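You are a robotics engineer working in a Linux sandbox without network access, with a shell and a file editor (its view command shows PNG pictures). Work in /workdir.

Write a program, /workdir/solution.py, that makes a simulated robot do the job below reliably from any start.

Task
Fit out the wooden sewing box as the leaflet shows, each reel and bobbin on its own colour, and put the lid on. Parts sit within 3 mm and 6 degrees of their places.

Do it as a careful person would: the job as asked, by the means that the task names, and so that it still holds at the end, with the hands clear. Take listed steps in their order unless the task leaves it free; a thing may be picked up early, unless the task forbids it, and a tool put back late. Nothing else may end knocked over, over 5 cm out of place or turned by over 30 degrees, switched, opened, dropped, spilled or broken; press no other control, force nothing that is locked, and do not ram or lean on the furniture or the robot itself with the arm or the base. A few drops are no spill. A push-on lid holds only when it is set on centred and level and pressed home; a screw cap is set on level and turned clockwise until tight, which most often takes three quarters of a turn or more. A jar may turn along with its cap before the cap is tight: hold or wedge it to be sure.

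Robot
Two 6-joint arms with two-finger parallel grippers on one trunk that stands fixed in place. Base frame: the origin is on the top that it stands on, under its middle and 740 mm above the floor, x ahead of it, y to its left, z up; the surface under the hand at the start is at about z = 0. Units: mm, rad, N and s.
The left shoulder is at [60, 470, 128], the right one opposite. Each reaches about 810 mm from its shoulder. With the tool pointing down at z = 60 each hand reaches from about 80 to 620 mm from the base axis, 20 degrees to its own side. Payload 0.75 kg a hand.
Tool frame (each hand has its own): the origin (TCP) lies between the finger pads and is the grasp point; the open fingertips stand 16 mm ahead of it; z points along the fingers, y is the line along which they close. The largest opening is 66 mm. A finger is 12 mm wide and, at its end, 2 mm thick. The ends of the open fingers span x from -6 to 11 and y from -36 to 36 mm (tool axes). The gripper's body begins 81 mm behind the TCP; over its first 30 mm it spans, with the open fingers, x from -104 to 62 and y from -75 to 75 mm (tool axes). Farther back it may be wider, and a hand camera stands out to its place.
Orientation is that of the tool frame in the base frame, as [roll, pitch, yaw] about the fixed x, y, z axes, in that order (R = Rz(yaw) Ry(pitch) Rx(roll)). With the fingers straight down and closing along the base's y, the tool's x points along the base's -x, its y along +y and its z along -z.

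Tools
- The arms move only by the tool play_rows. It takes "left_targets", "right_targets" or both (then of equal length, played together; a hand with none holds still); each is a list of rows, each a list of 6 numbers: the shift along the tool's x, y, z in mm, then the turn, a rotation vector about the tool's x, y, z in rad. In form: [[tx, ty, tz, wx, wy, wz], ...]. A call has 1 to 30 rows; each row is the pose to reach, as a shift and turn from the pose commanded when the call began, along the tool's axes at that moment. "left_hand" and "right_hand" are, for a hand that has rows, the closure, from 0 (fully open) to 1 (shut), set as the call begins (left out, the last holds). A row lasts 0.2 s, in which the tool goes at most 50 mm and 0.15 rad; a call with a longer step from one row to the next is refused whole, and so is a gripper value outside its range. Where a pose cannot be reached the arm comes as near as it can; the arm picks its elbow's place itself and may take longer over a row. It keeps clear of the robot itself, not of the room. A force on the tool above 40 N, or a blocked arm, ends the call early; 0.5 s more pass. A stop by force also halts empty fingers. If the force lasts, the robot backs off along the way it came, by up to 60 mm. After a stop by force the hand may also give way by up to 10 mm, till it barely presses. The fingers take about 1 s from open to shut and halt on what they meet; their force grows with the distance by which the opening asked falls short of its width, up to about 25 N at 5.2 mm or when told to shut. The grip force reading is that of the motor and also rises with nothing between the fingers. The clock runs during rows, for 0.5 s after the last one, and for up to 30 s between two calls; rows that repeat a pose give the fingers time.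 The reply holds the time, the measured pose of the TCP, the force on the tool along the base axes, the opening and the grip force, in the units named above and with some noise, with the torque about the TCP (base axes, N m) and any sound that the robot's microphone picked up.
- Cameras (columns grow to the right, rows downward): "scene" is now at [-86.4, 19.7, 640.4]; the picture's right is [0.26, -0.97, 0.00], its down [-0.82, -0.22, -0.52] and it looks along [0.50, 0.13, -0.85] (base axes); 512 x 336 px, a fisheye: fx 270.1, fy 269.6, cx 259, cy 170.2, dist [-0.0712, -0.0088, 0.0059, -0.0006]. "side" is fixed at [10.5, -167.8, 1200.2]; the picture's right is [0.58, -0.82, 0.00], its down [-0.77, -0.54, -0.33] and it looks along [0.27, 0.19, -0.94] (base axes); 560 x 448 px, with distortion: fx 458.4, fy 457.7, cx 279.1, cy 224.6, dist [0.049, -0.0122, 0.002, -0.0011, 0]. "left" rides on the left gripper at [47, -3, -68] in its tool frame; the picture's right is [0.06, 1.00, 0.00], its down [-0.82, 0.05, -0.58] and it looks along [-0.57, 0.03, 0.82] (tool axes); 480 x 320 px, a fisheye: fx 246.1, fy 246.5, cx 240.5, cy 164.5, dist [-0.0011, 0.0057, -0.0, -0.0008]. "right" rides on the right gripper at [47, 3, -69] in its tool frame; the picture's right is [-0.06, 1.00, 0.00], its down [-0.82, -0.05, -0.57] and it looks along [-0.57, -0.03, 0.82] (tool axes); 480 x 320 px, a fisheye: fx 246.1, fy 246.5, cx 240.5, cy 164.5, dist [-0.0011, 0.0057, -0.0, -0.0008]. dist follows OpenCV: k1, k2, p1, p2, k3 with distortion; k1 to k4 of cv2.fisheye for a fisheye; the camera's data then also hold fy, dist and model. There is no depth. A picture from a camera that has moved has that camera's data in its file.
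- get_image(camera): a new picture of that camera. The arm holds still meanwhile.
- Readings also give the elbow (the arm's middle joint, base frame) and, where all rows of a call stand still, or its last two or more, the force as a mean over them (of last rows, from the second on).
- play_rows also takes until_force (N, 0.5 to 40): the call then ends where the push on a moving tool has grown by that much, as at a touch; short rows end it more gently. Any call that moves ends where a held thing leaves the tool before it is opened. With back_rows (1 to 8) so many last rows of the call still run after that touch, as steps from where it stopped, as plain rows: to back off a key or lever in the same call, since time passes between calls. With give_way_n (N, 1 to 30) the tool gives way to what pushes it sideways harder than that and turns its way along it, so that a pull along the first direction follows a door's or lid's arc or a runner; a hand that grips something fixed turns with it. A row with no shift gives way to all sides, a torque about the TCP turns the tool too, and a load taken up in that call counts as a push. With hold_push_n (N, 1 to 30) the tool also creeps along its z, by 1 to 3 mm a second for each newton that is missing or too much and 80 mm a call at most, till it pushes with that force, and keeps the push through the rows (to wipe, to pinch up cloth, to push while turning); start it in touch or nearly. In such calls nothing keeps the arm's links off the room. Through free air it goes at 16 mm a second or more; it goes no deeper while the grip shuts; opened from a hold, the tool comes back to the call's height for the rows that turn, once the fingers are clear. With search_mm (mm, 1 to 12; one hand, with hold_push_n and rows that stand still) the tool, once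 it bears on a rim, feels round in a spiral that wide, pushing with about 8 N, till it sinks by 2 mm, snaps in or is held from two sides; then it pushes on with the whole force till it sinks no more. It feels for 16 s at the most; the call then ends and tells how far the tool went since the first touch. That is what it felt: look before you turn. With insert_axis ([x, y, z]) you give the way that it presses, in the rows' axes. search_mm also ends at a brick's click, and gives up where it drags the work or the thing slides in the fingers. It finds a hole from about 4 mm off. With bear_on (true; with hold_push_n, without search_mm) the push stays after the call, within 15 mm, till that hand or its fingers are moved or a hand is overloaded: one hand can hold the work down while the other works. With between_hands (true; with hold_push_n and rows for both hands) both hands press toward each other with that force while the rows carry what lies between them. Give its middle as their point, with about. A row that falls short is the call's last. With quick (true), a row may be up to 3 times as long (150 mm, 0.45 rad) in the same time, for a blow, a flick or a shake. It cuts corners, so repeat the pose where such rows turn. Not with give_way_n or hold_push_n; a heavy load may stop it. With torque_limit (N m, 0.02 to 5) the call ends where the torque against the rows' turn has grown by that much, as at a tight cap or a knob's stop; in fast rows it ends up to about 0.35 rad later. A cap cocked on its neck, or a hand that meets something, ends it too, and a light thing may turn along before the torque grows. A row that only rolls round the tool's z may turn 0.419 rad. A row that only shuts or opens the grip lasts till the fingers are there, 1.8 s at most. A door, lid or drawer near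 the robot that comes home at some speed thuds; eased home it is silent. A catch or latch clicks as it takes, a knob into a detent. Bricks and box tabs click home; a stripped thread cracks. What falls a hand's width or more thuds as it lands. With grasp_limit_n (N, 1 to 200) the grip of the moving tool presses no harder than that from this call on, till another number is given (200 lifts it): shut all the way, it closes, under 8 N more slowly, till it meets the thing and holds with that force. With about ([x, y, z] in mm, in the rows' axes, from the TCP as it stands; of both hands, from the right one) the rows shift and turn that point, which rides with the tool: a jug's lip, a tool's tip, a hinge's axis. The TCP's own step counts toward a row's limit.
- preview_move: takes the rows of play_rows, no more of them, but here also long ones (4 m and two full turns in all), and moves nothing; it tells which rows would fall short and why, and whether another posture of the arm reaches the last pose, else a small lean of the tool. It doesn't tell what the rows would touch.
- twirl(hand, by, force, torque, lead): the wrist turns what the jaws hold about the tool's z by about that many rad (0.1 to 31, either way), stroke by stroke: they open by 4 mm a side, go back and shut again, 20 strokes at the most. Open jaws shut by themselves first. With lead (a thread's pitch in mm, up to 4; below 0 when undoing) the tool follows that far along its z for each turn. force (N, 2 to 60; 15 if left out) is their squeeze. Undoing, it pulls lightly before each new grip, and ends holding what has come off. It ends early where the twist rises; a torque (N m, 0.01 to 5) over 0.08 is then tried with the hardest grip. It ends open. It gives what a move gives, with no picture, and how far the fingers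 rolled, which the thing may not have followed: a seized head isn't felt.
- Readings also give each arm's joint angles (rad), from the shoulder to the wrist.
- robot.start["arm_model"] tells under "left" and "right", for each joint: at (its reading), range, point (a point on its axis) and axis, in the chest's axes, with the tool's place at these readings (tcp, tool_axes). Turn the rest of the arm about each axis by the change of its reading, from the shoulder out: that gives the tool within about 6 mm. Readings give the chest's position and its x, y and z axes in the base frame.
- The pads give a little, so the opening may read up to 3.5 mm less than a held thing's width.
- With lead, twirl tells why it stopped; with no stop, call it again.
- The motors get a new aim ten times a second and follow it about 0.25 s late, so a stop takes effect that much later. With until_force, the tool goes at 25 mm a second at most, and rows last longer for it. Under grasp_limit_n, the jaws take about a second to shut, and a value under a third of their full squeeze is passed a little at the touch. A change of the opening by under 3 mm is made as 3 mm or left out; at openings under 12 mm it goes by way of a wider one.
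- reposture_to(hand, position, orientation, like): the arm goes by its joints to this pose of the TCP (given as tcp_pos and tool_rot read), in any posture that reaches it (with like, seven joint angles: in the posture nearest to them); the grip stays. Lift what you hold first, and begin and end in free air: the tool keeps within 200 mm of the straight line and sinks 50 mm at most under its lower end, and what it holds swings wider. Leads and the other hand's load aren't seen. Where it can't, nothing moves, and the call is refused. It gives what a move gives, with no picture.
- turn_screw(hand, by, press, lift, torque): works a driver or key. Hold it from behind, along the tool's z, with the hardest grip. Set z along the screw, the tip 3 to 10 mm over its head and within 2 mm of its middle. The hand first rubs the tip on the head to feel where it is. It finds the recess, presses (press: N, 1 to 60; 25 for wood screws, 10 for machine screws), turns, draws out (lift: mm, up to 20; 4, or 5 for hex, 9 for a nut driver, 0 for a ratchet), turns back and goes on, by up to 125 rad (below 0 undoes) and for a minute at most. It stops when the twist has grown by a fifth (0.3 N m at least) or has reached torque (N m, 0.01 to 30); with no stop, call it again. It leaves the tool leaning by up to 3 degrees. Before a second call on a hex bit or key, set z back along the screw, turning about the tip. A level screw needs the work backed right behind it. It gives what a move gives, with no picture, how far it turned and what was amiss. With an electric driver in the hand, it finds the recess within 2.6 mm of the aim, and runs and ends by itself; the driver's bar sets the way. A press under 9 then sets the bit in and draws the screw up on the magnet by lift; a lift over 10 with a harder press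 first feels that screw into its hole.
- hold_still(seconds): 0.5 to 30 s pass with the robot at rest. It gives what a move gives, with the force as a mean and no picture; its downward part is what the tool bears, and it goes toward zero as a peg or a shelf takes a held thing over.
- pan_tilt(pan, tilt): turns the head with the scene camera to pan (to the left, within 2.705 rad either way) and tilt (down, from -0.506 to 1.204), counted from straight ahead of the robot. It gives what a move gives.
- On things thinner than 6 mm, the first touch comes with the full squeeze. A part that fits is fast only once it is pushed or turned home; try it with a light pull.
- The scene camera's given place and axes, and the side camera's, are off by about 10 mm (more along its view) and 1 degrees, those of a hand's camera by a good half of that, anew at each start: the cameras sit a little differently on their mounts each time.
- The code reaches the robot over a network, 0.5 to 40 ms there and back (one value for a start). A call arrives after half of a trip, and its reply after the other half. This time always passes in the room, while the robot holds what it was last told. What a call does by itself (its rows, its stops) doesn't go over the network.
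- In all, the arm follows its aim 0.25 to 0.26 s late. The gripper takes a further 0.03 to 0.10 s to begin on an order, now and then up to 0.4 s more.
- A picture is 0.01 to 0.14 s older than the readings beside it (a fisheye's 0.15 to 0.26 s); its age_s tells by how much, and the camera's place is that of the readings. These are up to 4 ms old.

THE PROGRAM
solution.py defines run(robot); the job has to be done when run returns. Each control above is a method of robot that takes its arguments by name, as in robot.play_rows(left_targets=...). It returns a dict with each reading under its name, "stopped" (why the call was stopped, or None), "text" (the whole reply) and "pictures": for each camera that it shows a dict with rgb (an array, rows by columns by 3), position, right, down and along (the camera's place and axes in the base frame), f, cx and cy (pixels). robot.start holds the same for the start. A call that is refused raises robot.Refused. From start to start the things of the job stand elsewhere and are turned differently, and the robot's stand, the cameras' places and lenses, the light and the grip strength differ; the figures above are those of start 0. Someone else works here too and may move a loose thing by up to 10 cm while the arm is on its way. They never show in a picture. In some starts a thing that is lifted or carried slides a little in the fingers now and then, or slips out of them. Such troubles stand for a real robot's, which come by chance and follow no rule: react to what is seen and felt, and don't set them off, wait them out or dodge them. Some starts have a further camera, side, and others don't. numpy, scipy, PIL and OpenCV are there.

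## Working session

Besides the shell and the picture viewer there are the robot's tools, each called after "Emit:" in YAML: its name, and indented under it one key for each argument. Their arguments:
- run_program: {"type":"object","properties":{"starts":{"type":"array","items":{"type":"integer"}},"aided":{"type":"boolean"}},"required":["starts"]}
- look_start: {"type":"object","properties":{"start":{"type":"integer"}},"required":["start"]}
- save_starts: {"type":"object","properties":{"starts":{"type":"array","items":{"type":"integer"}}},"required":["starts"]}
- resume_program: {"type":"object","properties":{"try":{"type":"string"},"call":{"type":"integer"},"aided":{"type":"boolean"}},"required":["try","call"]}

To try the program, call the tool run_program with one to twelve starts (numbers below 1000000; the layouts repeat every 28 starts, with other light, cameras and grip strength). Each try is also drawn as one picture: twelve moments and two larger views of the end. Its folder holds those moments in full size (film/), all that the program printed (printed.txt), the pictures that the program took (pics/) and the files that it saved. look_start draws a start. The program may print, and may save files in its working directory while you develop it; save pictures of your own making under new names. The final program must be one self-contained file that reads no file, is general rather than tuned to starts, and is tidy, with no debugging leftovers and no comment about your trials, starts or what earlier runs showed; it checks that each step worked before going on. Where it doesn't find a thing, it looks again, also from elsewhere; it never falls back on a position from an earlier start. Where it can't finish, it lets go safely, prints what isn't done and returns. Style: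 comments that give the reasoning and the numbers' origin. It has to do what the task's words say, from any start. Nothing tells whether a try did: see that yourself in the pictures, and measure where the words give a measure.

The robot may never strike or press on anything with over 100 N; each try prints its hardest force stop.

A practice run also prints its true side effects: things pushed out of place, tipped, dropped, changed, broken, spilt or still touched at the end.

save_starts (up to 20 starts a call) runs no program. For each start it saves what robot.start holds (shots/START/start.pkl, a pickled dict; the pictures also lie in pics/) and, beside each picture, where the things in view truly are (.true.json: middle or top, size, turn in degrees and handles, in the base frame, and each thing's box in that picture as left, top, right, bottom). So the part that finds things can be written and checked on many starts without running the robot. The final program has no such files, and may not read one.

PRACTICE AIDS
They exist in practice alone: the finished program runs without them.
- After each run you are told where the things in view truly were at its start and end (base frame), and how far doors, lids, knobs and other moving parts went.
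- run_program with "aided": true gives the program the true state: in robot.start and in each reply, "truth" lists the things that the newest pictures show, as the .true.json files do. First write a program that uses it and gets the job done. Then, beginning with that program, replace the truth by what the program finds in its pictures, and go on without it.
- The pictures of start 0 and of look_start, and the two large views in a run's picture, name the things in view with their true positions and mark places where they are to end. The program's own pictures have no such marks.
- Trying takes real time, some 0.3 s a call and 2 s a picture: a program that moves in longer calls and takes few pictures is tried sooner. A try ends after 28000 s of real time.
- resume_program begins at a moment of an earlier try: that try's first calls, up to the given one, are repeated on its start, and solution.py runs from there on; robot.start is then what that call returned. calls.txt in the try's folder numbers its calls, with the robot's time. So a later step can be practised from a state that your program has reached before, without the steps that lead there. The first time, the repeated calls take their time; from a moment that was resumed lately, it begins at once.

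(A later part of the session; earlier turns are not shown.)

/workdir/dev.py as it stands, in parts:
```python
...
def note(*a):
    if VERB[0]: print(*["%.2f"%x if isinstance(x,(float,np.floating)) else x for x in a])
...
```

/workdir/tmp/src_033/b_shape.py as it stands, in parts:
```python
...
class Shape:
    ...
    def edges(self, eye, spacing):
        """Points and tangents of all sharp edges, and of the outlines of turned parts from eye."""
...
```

```bash
cd /workdir; cat src/b_shape.py src/c_fit.py src/g_match.py
```

```text
# ----------------------------------------------------------------------------------------------
# Shapes: things made of blocks and turned parts, which can be ray-cast and have edges
# ----------------------------------------------------------------------------------------------
# Colours of upward faces as the cameras show them where the table top reads TABLE. Only their
# ratios are used, so that brightness and colour cast drop out.
TABLE = (190, 180, 155)
WOOD = (182, 142, 90)
FELT = (130, 118, 91)
DIM = (70, 46, 20)
PAPER = (200, 185, 155)
BRASS = (160, 112, 30)
BLACK = (32, 30, 28)


class Shape:
    def __init__(self):
        self.blocks, self.segments, self.lines, self.rims = [], [], [], []
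        self.solids, self.fixed = [], {}
        # A dull thing may be lighter or darker than the shadows behind it.
        self.shiny = self.dull = False

    def solid(self, x, y, z, radius=0.0):
        """Room that the hands must keep out of: a block, grown sideways by radius."""
        self.solids.append([*np.mean([x, y, z], 1), *np.ptp([x, y, z], axis=1) / 2, radius])
        return self

    def post(self, x, y, z, radius):
        return self.solid((x, x), (y, y), z, radius)

    def block(self, x, y, z, colour, shade=0.6, edges=True):
        """A block over the ranges x, y, z; its sides are darker than its top by shade."""
        self.blocks.append([x[0], y[0], z[0], x[1], y[1], z[1], *colour, shade])
        if edges:
            for a in (0, 1):
                for b in (0, 1):
                    self.line((x[0], y[a], z[b]), (x[1], y[a], z[b]))
                    self.line((x[a], y[0], z[b]), (x[a], y[1], z[b]))
                    self.line((x[a], y[b], z[0]), (x[a], y[b], z[1]))
        return self

    def line(self, a, b):
        self.lines.append([*a, *b])

    def turned(self, x, y, profile, colour, shade=0.6):
        """The surface that the (radius, z) points sweep about an upright axis through x, y."""
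        for a, b in zip(profile, profile[1:]):
            self.segments.append([x, y, *a, *b, *colour, shade])
        for r, z in profile:
            if r > 0 and [x, y, r, z] not in self.rims:
                self.rims.append([x, y, r, z])
        return self

    def cast(self, eye, d):
        """Distance, colour and normal where rays from eye along d first meet the shape."""
        n = len(d)
        best, look, normal = np.full(n, np.inf), np.zeros((n, 4)), np.zeros((n, 3))
        every = np.arange(n)
        d = np.where(np.abs(d) < 1e-9, 1e-9, d)
        if self.blocks:
            B = np.array(self.blocks, float)
            enter, leave = [], []
            for k in range(3):
                a, b = (B[:, k] - eye[k]) / d[:, k:k + 1], (B[:, k + 3] - eye[k]) / d[:, k:k + 1]
                enter.append(np.minimum(a, b))
                leave.append(np.maximum(a, b))
            t = np.maximum(np.maximum(enter[0], enter[1]), enter[2])
            t = np.where((t <= np.minimum(np.minimum(leave[0], leave[1]), leave[2])) & (t > 0), t, np.inf)
            i = t.argmin(1)
            axis = np.stack([e[every, i] for e in enter], 1).argmax(1)
            best, look = t[every, i], B[i, 6:]
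            normal[every, axis] = -np.sign(d[every, axis])
        for x, y, segments, middle, reach in self.lathes():
            o = eye - (x, y, 0)
            to_middle = UP * middle - o
            near = np.flatnonzero(to_middle @ to_middle - (d @ to_middle) ** 2 < reach ** 2)
            if not len(near):
                continue
            e = d[near]
            dd, od, oo = (e[:, :2] ** 2).sum(1)[:, None], (e[:, :2] @ o[:2])[:, None], o[:2] @ o[:2]
            r0, z0, r1, z1 = segments[:, 2:6].T
            level = np.abs(z1 - z0) < 1e-6
            slope = (r1 - r0) / np.where(level, 1, z1 - z0)
            r_eye, dz = r0 + slope * (o[2] - z0), e[:, 2:]
            a, b, c = dd - (slope * dz) ** 2, od - r_eye * slope * dz, oo - r_eye ** 2
            root = np.sqrt(np.maximum(b * b - a * c, 0))
            t = np.full(a.shape, np.inf)
            for sign in (-1, 1):
                s = (-b + sign * root) / np.where(np.abs(a) < 1e-12, 1e-12, a)
                z = o[2] + s * dz
                t = np.where((root > 0) & (s > 0) & (s < t) & ((z - z0) * (z - z1) <= 0) & ~level, s, t)
            s = (z0 - o[2]) / dz
            rr = oo + 2 * s * od + s * s * dd
            t = np.where(level & (s > 0) & ((rr - r0 ** 2) * (rr - r1 ** 2) <= 0), s, t)
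            i = t.argmin(1)
            t = t[np.arange(len(near)), i]
            hit = t < best[near]
            i, t, e, near = i[hit], t[hit], e[hit], near[hit]
            out = unit((o + e * t[:, None])[:, :2])
            m = unit(np.c_[out * (z1 - z0)[i, None], (r0 - r1)[i]])
            best[near], look[near] = t, segments[i, 6:]
            normal[near] = -m * np.sign((m * e).sum(1))[:, None]
        return best, look, normal

    def ball(self):
        """The middle and radius of a ball round all that can be seen of the shape."""
        if not hasattr(self, "bounds"):
            P = [b[k:k + 3] for b in self.blocks for k in (0, 3)]
            P += [(x + k * r, y + k * r, z) for x, y, r, z in self.rims for k in (-1, 1)]
            self.bounds = (np.min(P, 0) + np.max(P, 0)) / 2, norm(np.ptp(P, axis=0)) / 2 + 2
        return self.bounds

    def lathes(self):
        """The turned segments by axis, with a ball round each group to skip rays that miss it."""
        if not hasattr(self, "groups"):
            S, self.groups = np.array(self.segments, float).reshape(-1, 10), []
            for x, y in np.unique(S[:, :2], axis=0):
                G = S[(S[:, 0] == x) & (S[:, 1] == y)]
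                z = G[:, [3, 5]]
                reach = np.hypot(G[:, [2, 4]].max(), np.ptp(z) / 2) + 0.1
                self.groups.append((x, y, G, (z.min() + z.max()) / 2, reach))
        return self.groups

    def edges(self, eye, spacing):
        """Points and tangents of all sharp edges, and of the outlines of turned parts from eye."""
        if spacing not in self.fixed:
            P, D = [np.zeros((0, 3))], [np.zeros((0, 3))]
            for line in np.array(self.lines, float):
                a, b = line[:3], line[3:]
                n = int(norm(b - a) / (1.5 * spacing))
                P.append(a + np.outer((np.arange(n) + 0.5) / max(n, 1), b - a))
                D.append(np.tile(unit(b - a), (n, 1)))
            for x, y, r, z in self.rims:
                n = max(8, int(2 * np.pi * r / spacing))
                c, s = np.cos(np.arange(n) * 2 * np.pi / n), np.sin(np.arange(n) * 2 * np.pi / n)
                P.append(np.c_[x + r * c, y + r * s, np.full(n, z)])
                D.append(np.c_[-s, c, np.zeros(n)])
            self.fixed[spacing] = np.vstack(P), np.vstack(D)
        P, D = [[a] for a in self.fixed[spacing]]
        for x, y, r0, z0, r1, z1, *_ in self.segments:
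            if z1 == z0:
                continue
            away, toward = np.hypot(eye[0] - x, eye[1] - y), np.arctan2(eye[1] - y, eye[0] - x)
            cos = (r0 + (r1 - r0) / (z1 - z0) * (eye[2] - z0)) / max(away, 1e-6)
            if abs(cos) >= 1:
                continue
            n = max(1, int(np.hypot(r1 - r0, z1 - z0) / spacing))
            for angle in (toward + np.arccos(cos), toward - np.arccos(cos)):
                c, s = np.cos(angle), np.sin(angle)
                a, b = np.array([x + r0 * c, y + r0 * s, z0]), np.array([x + r1 * c, y + r1 * s, z1])
                P.append(a + np.outer((np.arange(n) + 0.5) / n, b - a))
                D.append(np.tile(unit(b - a), (n, 1)))
        return np.vstack(P), np.vstack(D)


def cast(scene, eye, d):
    """Distance, shaded colour and index (-1: the table) of what rays meet in [(shape, pose), ...]."""
    best = np.where(d[:, 2] < -1e-3, -eye[2] / np.minimum(d[:, 2], -1e-3), 1e4)
    colour, which = np.tile(np.array(TABLE, float), (len(d), 1)), np.full(len(d), -1)
    for i, (shape, T) in enumerate(scene):
        middle, radius = shape.ball()
        to_middle = apply(T, middle) - eye
        near = np.flatnonzero(to_middle @ to_middle - (d @ to_middle) ** 2 < radius ** 2)
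        if len(near):
            t, look, normal = shape.cast(apply(inv(T), eye), d[near] @ T[:3, :3])
            hit = t < best[near]
            facing_up = np.clip(normal[hit] @ T[2, :3], 0, 1)[:, None]
            colour[near[hit]] = look[hit, :3] * (look[hit, 3:] + (1 - look[hit, 3:]) * facing_up)
            best[near[hit]], which[near[hit]] = t[hit], i
    return best, colour, which


# ----------------------------------------------------------------------------------------------
# Fitting a shape's edges to a picture
# ----------------------------------------------------------------------------------------------
# Brightness and two colour differences of log RGB. Shadows change only the first, so it counts less.
OPPONENT = np.array([[0.2, 0.2, 0.2], [0.9, -0.9, 0.0], [0.45, 0.45, -0.9]]).T


def tone(rgb):
    return np.log(np.asarray(rgb, np.float32) + 12) @ OPPONENT


class Edges:
    """Points P with tangents D on a thing's edges, and the change of tone expected across each.

    Across those marked either_way the change may also go the other way; where none is given, any clear
    change will do. That goes for all edges of a shiny thing, which mirrors what is round it."""

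    def __init__(self, view, P, D, change, either_way=False, shiny=False):
        self.view, self.P, self.D, self.change, self.shiny = view, P, D, change, shiny
        self.either_way, self.vague = np.zeros(len(P), bool) | either_way, ~change.any(1)

    def __len__(self):
        return len(self.P)

    def where(self, T):
        uv = self.view.project(apply(T, self.P))
        along = unit(self.view.project(apply(T, self.P + 0.1 * self.D)) - uv)
        return uv, along, along[:, ::-1] * (1, -1)

    def profiles(self, T, reach):
        """Every half pixel across each edge: how fast the picture changes, and how well that suits."""
        uv, along, across = self.where(T)
        s = np.arange(-reach - 1.0, reach + 1.1, 0.5)
        line = uv[:, None] + across[:, None] * s[None, :, None]
        rgb = sum(self.view.sample(line + k * along[:, None]) for k in (-1.0, 0.0, 1.0)) / 3
        slope = rgb[:, 2:] - rgb[:, :-2]
        change = (slope / (rgb[:, 1:-1] + 12)) @ OPPONENT
        likeness = (unit(change) * unit(self.change)[:, None]).sum(2)
        likeness[self.either_way] = np.abs(likeness[self.either_way])
        # The edge lies where the plain values change fastest; the logarithm's peak is off to the dark side.
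        strength = norm((slope / (rgb.mean(1, keepdims=True) + 12)) @ OPPONENT, axis=2)
        clear = np.minimum(1, norm(change, axis=2) / (0.1 * norm(self.change, axis=1) + 1e-6)[:, None])
        good = np.clip((likeness - 0.3) / 0.5, 0, 1) * clear
        good[self.vague] = np.clip(norm(change[self.vague], axis=2) / 0.04 - 0.4, 0, 1)
        if self.shiny:
            # Less the slope of its surroundings (2.5 px), a soft shadow leaves nothing.
            change = np.float32(change[..., 0])
            strength = np.abs(change - cv2.GaussianBlur(change, (0, 1), 5, sigmaY=0.01)) * 2
            good = np.clip(strength / 0.015 - 0.4, 0, 1)
        return s[1:-1], strength, good * self.view.sees(line[:, 1:-1])

    def measure(self, T, reach):
        """For each edge the normal of the plane through the camera in which it is seen, and a weight."""
        s, strength, good = self.profiles(T, reach)
        inner = strength[:, 1:-1]
        peak = (inner >= strength[:, :-2]) & (inner > strength[:, 2:])
        score = peak * good[:, 1:-1] * np.sqrt(inner) * np.exp(-0.5 * (s[1:-1] / reach) ** 2)
        k, i, found = score.argmax(1) + 1, np.arange(len(self)), score.max(1) > 0
        a, b, c = strength[i, k - 1], strength[i, k], strength[i, k + 1]
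        offset = s[k] + 0.25 * (a - c) / np.minimum(a - 2 * b + c, -1e-9) * found
        uv, along, across = self.where(T)
        uv = uv + across * offset[:, None]
        plane = unit(np.cross(self.view.rays(uv), self.view.rays(uv + along)))
        return plane @ self.view.T[:3, :3].T, found * good[i, k] ** 2

    def misfit(self, T, plane):
        """The edges' distances from their planes in pixels, and how a step of T changes them."""
        P = apply(T, self.P)
        ray = P - self.view.T[:3, 3]
        plane = plane * (self.view.f / norm(ray, axis=1))[:, None]
        return (plane * ray).sum(1), np.c_[plane, np.cross(P - T[:3, 3], plane)]

    def suits(self, T, reach, moves):
        """How well the edges suit the picture after each of many moves of their pixels (moves x edges x 2)."""
        s, strength, good = self.profiles(T, reach)
        good = cv2.GaussianBlur((good * np.minimum(strength / 0.1, 1)).astype(np.float32), (0, 1), 2.5, sigmaY=0.01)
        k = np.round((np.einsum("mei,ei->me", moves, self.where(T)[2]) - s[0]) * 2).astype(int)
        return good[np.arange(len(self)), np.clip(k, 0, len(s) - 1)].mean(1)

    def slid(self, T, reach, turns=(0.0,)):
        """T after the slide and turn across the picture, within reach pixels, that suits the edges best."""
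        uv, grid = self.where(T)[0], np.arange(-reach, reach + 0.1, 1.5, np.float32)
        slides, best = np.stack(np.meshgrid(grid, grid), -1).reshape(-1, 1, 2), (-1, None)
        for turn in turns:
            moves = slides + np.float32(turn * (uv - uv.mean(0))[:, ::-1] * (1, -1))
            score = self.suits(T, 1.5 * reach, moves)
            best = max(best, (score.max(), moves[score.argmax()]), key=lambda b: b[0])
        R = Rotation.align_vectors(self.view.rays(uv + best[1]), self.view.rays(uv))[0].as_matrix()
        return self.view.T @ pose(R=R) @ inv(self.view.T) @ T


def visible_edges(view, shape, T, others=(), spacing=2.5, whole=False):
    """The edges of a shape at T that the view should show clearly, with the others in the way.

    With whole, all of its outline counts, whatever lies behind it."""
    eye, to_camera = view.T[:3, 3], inv(view.T) @ T
    P, D = shape.edges(apply(inv(T), eye), spacing)
    Q = apply(to_camera, P)
    uv = view.pixels(Q)
    along = view.pixels(apply(to_camera, P + 0.1 * D)) - uv
    # An edge seen nearly end on (under 0.2 of its full size) has no clear direction.
    keep = view.sees(uv, 3) & (norm(along, axis=1) > 0.02 * view.f / norm(Q, axis=1))
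    P, D, Q, uv, across = P[keep], D[keep], Q[keep], uv[keep], unit(along[keep])[:, ::-1] * (1, -1)
    scene = [(shape, T), *others]
    keep = cast(scene, eye, unit(Q) @ view.T[:3, :3].T)[0] > norm(Q, axis=1) - 0.7
    P, D, uv, across = P[keep], D[keep], uv[keep], across[keep]
    sides = np.vstack([uv + k * across for k in (-1.6, -0.4, 0.4, 1.6)])
    _, colour, which = cast(scene, eye, view.rays(sides) @ view.T[:3, :3].T)
    colour, own = tone(colour).reshape(4, -1, 3), which.reshape(4, -1)[1:3] == 0
    change, outline = colour[2] - colour[1], own[0] != own[1]
    # Another edge within 1.6 px would pull this one aside; a change under 0.1 is lost in the grain.
    crowding = norm(colour[0] - colour[1], axis=1) + norm(colour[3] - colour[2], axis=1)
    keep = own.any(0) & (norm(change, axis=1) > 0.1) & (crowding < 0.6 * norm(change, axis=1))
    if whole or shape.shiny:
        keep, change[outline] = keep | outline, 0
    keep &= view.sees(uv + 3 * across) & view.sees(uv - 3 * across)
    return Edges(view, P[keep], D[keep], change[keep], outline[keep] & shape.dull, shape.shiny)


class Fit:
    """The pose T at which a thing's edges suit the pictures best.

    edges_at(T) lists the Edges in each picture, prior is the information (6 x 6) that the first
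    guess carries, and each reach is one round that seeks the edges within so many pixels.
    The result holds the pictures' own information, the number of edges and the share that was met."""

    def __init__(self, edges_at, guess, prior, reaches=(6, 3, 2), begin=None):
        self.T, self.info, self.count, self.share = guess if begin is None else begin, np.zeros((6, 6)), 0, 0.0
        for reach in reaches:
            seen = [(e, *e.measure(self.T, reach)) for e in edges_at(self.T) if len(e)]
            if not seen:
                self.info, self.count, self.share = np.zeros((6, 6)), 0, 0.0
                return
            good = np.concatenate([w for _, _, w in seen])
            for _ in range(5):
                r, J = (np.concatenate(a) for a in zip(*(e.misfit(self.T, plane) for e, plane, _ in seen)))
                # Cauchy weights. Neighbours share their errors, so each edge counts as good to 1 px only.
                w = good / (1 + (4 * r / reach) ** 2)
                self.info = J.T * w @ J
                pull = J.T @ (w * r) + prior @ gap(self.T, guess)
                self.T = step(self.T, -np.linalg.solve(self.info + prior, pull))
            self.count, self.share = len(r), np.mean((good > 0.3) & (np.abs(r) < 1))


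def information(shift, turn):
    """The information of a pose known to so many mm and rad (one number each, or one for each axis)."""
    return np.diag(1 / np.r_[np.ones(3) * shift, np.ones(3) * turn] ** 2)


# ----------------------------------------------------------------------------------------------
# Searching a picture for a shape
# ----------------------------------------------------------------------------------------------
def level_grid(centre, half, grain):
    """Points of a level square round centre, grain mm apart: half of them to each side."""
    x, y = np.mgrid[-half:half + 1, -half:half + 1] * float(grain)
    return np.stack([x, y, 0 * x], -1) + centre


def extent(group):
    """The middle and the level radius of a group [(shape, pose), ...], and the height of its top."""
    corners = np.array([(i, j, k) for i in (-1, 1) for j in (-1, 1) for k in (-1, 1)])
    P = np.vstack([apply(T, s[:3] + corners * (s[3:6] + s[6] * np.array([1, 1, 0])))
                   for shape, T in group for s in np.array(shape.solids)])
    middle = (P.min(0) + P.max(0)) / 2
    return middle, norm((P - middle)[:, :2], axis=1).max(), P[:, 2].max()


def explain(view, scene):
    """Draw a scene as the view should show it, at half size, and keep the tones that it leaves unexplained."""
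    uv = np.stack(np.mgrid[0.5:view.h:2, 0.5:view.w:2][::-1], -1)
    shown = view.sees(uv, 0)
    colour, view.behind = np.tile(np.float32(TABLE), (*shown.shape, 1)), np.full(shown.shape, -2)
    _, colour[shown], view.behind[shown] = cast(scene, view.T[:3, 3], view.rays(uv[shown]) @ view.T[:3, :3].T)
    view.drawn = tone(cv2.resize(cv2.GaussianBlur(colour, (0, 0), 0.5), (view.w, view.h))).astype(np.float32)
    rest = tone(view.smooth).astype(np.float32) - view.drawn
    # The bare table, where there is some within reach, tells the brightness and the colour cast.
    P = view.on_level(uv, 0)
    bare = (view.behind == -1) & (P[..., 0] > 0) & (P[..., 0] < 680) & (np.abs(P[..., 1] - 30) < 520)
    view.rest = (rest - np.median(rest[::2, ::2][bare if bare.sum() > 500 else shown], axis=0)) * view.free[..., None]
    view.behind = view.behind.repeat(2, 0).repeat(2, 1)


def match(view, group, poses, reach, grain, others=()):
    """Slide drawings of a group of shapes, in poses at about one place, over what is unexplained in the view.

    Both are laid on a level through the group's middle, where a shift of the thing is one of its picture.
    Returns the best correlation and pose within reach mm for each, the best first."""
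    scenes = [[(shape, T @ place) for shape, place in group] for T in poses]
    eye, found, play = view.T[:3, 3], [], int(reach / grain)
    middle, radius, top = extent(sum(scenes, []))
    slant = norm((middle - eye)[:2]) / max(eye[2] - top, 30)
    half = int((radius + min(slant * (top - middle[2]), radius)) / grain) + 3
    size, rays = (2 * half + 1,) * 2, unit(level_grid(middle, half, grain).reshape(-1, 3) - eye)
    far, backdrop, _ = cast(others, eye, rays)
    uv = view.project(level_grid(middle, half + play, grain))
    seen = view.sample(uv, view.rest) * view.sees(uv)[..., None].astype(np.float32)
    layers = [np.ascontiguousarray(a) for a in (*seen.transpose(2, 0, 1), (seen ** 2).sum(2))]
    for T, scene in zip(poses, scenes):
        near, colour, which = cast(scene, eye, rays)
        own = ((which >= 0) & (near < far)).reshape(size)
        if own.sum() < 20:
            continue
        drawn = (tone(colour) - tone(backdrop)).reshape(*size, 3) * own[..., None]
        drawn = cv2.GaussianBlur(drawn.astype(np.float32), (0, 0), 0.7)
        # The thing and a seam of three points round it count; what lies farther off may be anything.
        mask = cv2.dilate(own.astype(np.float32), cv2.getStructuringElement(cv2.MORPH_ELLIPSE, (7, 7)))
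        drawn = (drawn - drawn[mask > 0].mean(0)) * mask[..., None]
        sums = [cv2.matchTemplate(a, mask, cv2.TM_CCORR) for a in layers]
        spread, own_spread = sums[3] - (sums[0] ** 2 + sums[1] ** 2 + sums[2] ** 2) / mask.sum(), (drawn ** 2).sum()
        # A picture with less than 0.7 of the drawing's contrast is not made up for.
        score = cv2.matchTemplate(seen, drawn, cv2.TM_CCORR) / np.sqrt(own_spread * np.maximum(spread, own_spread / 2))
        i, j = np.unravel_index(score.argmax(), score.shape)
        found.append((score[i, j], shifted(T, np.array([i - play, j - play, 0]) * grain)))
    return sorted(found, key=lambda f: -f[0])


def sharp_edges(view):
    """For each pixel, how clearly a sharp edge passes (0 to 1), as a complex number with twice its angle.

    Doubling makes dark-to-light and light-to-dark alike; what counts as clear is set by the picture's grain."""
    if view.sharp is None:
        light = np.log(view.smooth.sum(2) + 36)
        light = cv2.GaussianBlur(light, (0, 0), 0.7) - cv2.GaussianBlur(light, (0, 0), 2.2)
        slope = cv2.Sobel(light, -1, 1, 0) + 1j * cv2.Sobel(light, -1, 0, 1)
        view.sharp = slope ** 2 / (np.abs(slope) ** 2 + (2 * np.median(np.abs(slope[view.free]))) ** 2) * view.free
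    return view.sharp


def match_outline(view, shape, poses, reach, others=()):
    """As match, for a shiny thing: its shades change with the light, so only its outline counts."""
    found = []
    for T in poses:
        edges, middle = visible_edges(view, shape, T, others, 1.5), apply(T, (0, 0, shape.height / 2))
        if len(edges) < 20:
            continue
        uv, _, across = edges.where(T)
        play = int(reach * view.f / norm(middle - view.T[:3, 3]))
        slides = np.mgrid[-play:play + 1, -play:play + 1].reshape(2, -1).T
        col, row = (np.round(uv).astype(int) + slides[:, None]).T
        score = ((across @ (1, -1j)) ** 2 @ sharp_edges(view)[row.clip(0, view.h - 1), col.clip(0, view.w - 1)]).real
        place = view.on_level(view.project(middle) + slides[score.argmax()], middle[2])
        found.append((score.max() / len(uv), shifted(T, place - middle)))
    return sorted(found, key=lambda f: -f[0])


def grown(mask, pixels):
    return cv2.dilate(mask.astype(np.uint8), cv2.getStructuringElement(cv2.MORPH_ELLIPSE, (2 * pixels + 1,) * 2)) > 0


def peaks(strength, apart, least):
    """The rows and columns of a picture's peaks, the highest first."""
    rows, cols = np.nonzero((strength == cv2.dilate(strength, np.ones((int(apart) | 1,) * 2))) & (strength > least))
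    order = np.argsort(-strength[rows, cols])
    return rows[order], cols[order]


def blobs(view, usable, part):
    """Pixels of an explained view round which a part's colour suits better than the drawing's, the clearest first."""
    # Brightness counts for little, as shadows change it too; at half size that is quick and exact enough.
    rest, drawn = view.rest[::2, ::2] * np.float32((0.6, 1, 1)), view.drawn[::2, ::2]
    expected = np.float32((tone(np.array(part.colour) * 0.85) - drawn) * (0.6, 1, 1))
    along = (rest * expected).sum(2)
    likeness = np.clip(2 * along / ((expected ** 2).sum(2) + 0.01), 0, 1)
    likeness *= np.clip((along / (norm(rest, axis=2) * norm(expected, axis=2) + 1e-6) - 0.7) / 0.25, 0, 1)
    size = part.width * view.f / max(view.T[2, 3], 100) / 8
    near, wide = (cv2.GaussianBlur(likeness * (usable & view.free)[::2, ::2], (0, 0), s) for s in (size, 3 * size))
    rows, cols = peaks(near - wide, 5 * size, 0.08)
    return 2.0 * np.c_[cols, rows]


def drawn_edges(view):
    return grown(norm(cv2.morphologyEx(view.drawn, cv2.MORPH_GRADIENT, np.ones((3, 3))), axis=2) > 0.06, 2)


def glints(view, usable):
    """Pixels of an explained view round which lie sharp edges that the drawing lacks, the clearest first."""
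    # The robot's own parts are black, under a third as bright as the table.
    black = grown(~grown(view.rest[..., 0] + view.drawn[..., 0] > tone(np.array(TABLE) / 3)[0], 5), 10)
    weight = (usable & ~drawn_edges(view) & ~black & ~grown(~view.free, 3)).astype(np.float32)
    size, sharp = np.clip(1500 / view.T[2, 3], 4, 10), sharp_edges(view) * weight
    # A thing's outline runs all ways; what runs one way only is a long edge or the wood's grain.
    all_ways, real, imaginary = (cv2.GaussianBlur(np.float32(a), (0, 0), size) for a in (np.abs(sharp) ** 3, sharp.real, sharp.imag))
    rows, cols = peaks(all_ways - 0.5 * np.hypot(real, imaginary), 4 * size, 0.05)
    return np.c_[cols, rows].astype(float)


def turned_about(T, turns):
    return [step(T, np.r_[0, 0, 0, 0, 0, turn]) for turn in turns]


def find_wall(view, axis, scene):
    """Where the bright table ends at a dark wall, ahead (axis 0) or to the left (axis 1); or None."""
    across, along = np.arange(480.0, 900, 3), np.arange(-500.0 if axis == 0 else 0, 700, 10)
    P = np.zeros((len(along), len(across), 3))
    P[..., axis], P[..., 1 - axis] = across, along[:, None]
    uv = view.project(P)
    light, shown = np.log(view.sample(uv).sum(2) + 30), view.sees(uv)
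    shown &= (cast(scene, view.T[:3, 3], unit(P.reshape(-1, 3) - view.T[:3, 3]))[2] < 0).reshape(shown.shape)
    both = shown[:, :-6] & shown[:, 6:]
    fall = (np.clip(light[:, :-6] - light[:, 6:], -0.4, 0.4) * both).sum(0) / np.maximum(both.sum(0), 20)
    fall = np.convolve(fall, np.ones(5) / 5, "same")
    return across[fall.argmax() + 3] if fall.max() > 0.15 else None


def scattered(poses, count, shift, turn, random):
    """Each pose as it is, and count - 1 times shifted and turned at random along its own axes."""
    steps = np.tile(np.eye(4), (len(poses) * count, 1, 1))
    steps[:, :3, :3] = Rotation.from_rotvec(random.normal(size=(len(steps), 3)) * turn).as_matrix()
    steps[:, :3, 3] = random.normal(size=(len(steps), 3)) * shift
    steps[::count] = np.eye(4)
    return np.repeat(poses, count, 0) @ steps


def clues(view, colour):
    """For each pixel of an explained view: the sharp edge that the drawing lacks, and whether colour suits better."""
    sharp, hue = sharp_edges(view) * np.where(drawn_edges(view), 0.15, 1), (tone(colour) - view.drawn)[..., 1:]
    better = np.clip((hue * (2 * view.rest[..., 1:] - hue)).sum(2) / 0.06, -1, 1)
    return np.float32(np.dstack([sharp.real, sharp.imag, better]) * ~grown(~view.free, 2)[..., None])


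def match_plate(view, image, lines, poses):
    """How well clues suit each pose of a plate, whose lines are its two ends, its long edges and two on its face."""
    uv = view.pixels(placed(np.float32(inv(view.T) @ poses), np.float32(lines.reshape(-1, 3))))
    uv = uv.reshape(len(poses), len(lines), -1, 2)
    along, uv = np.diff(uv, axis=2) @ (1, 1j), np.round((uv[:, :, 1:] + uv[:, :, :-1]) / 2).astype(int)
    seen = np.pad(image, ((1, 1), (1, 1), (0, 0)))[uv[..., 1].clip(-1, view.h) + 1, uv[..., 0].clip(-1, view.w) + 1]
    edges = -(np.conj(along) ** 2 / (np.abs(along) ** 2 + 1) * (seen[..., :2] @ (1, 1j))).real.mean(2)
    return edges[:, :4] @ (0.16, 0.16, 0.34, 0.34) + 0.3 * seen[:, 4:, :, 2].mean((1, 2))
```

```bash
cd /workdir; sed -i "s#'src/\([a-z_]*\)\.py'#'\1'#" tmp/e50.py; python tmp/e50.py; tail -36 src/l_job.py
cat > head.txt <<'E'
"""Fit out the sewing box in the leaflet's order, and put its lid on.

Every thing is known as a small drawing in three dimensions, which is searched for in the pictures and
then fitted to their edges. The readings misplace a hand by some mm and degrees, far more than the
slots and pegs allow, so the box itself serves as the gauge: each picture of it corrects the arm.
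For each thing the program
  1. plans a grasp that clears all else, both where the thing is and at its seat (by way of the table
     or the other hand if there is none),
  2. looks again on the way down, since things get moved, and checks the fingers' opening,
  3. measures how the thing sits in the fingers, since it may slide there,
  4. lowers it in strides of 1 mm, and tries again if it is held up,
  5. looks whether it sits, and takes it anew if it doesn't.
Units are mm and rad; poses are in the base frame unless said otherwise.
"""
E
cat > mkfinal <<'E'
#!/bin/bash
cd /workdir; cat head.txt src/[a-y]_*.py | grep -v '^\s*note(\|^\s*TAG\[0\] = ' > final.py
python -m py_compile final.py && python -m pyflakes final.py; wc -l final.py; awk 'length>125' final.py | wc -l
E
chmod +x mkfinal; ./mkfinal; python -m pyflakes --version; python -m pycodestyle --version
```

```text
                return True
        return False

    def work(self):
        *parts, lid = self.room.kit
        self.get_ready()
        self.sweep(np.ones(len(TABLE_POINTS), np.float32), lambda: all(t.score > t.shape.clear for t in parts[3:]))
        for large in (self.room.board, lid, self.room.rack):
            self.examine(large)
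        if self.fit_all(parts[:3]) and self.fit_all(parts):
            self.fit_all([lid])

    def stand_down(self, arm):
        """Take a hand clear of the work. What it still holds is lowered till it bears on something, and left there."""
        if arm.held:
            self.carry(arm)
            lowest = apply(arm.held.T, outline_balls(arm.held.shape)[:, :3])[:, 2].min()
            with contextlib.suppress(Trouble):
                arm.creep(np.eye(4), raised(arm.tool, -lowest - 3), 4)
            self.let_go(arm, arm.plan.span + 12)
        self.park(arm)


def run(robot):
    job = Job(robot)
    try:
        job.work()
    except Trouble as trouble:
        print(trouble)
    for arm in job.arms.values():
        try:
            job.stand_down(arm)
        except Trouble as trouble:
            print(trouble)
    left = [thing.name for thing in job.room.kit if not thing.seated]
    print("Not done: " + ", ".join(left) if left else "The box is fitted out and its lid is on.")
2682 final.py
19
python3.13: No module named pyflakes
python3.13: No module named pyflakes
python3.13: No module named pycodestyle
```

```bash
cd /workdir; ./build; grep -c "run2" solution.py
```

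```text
1
```

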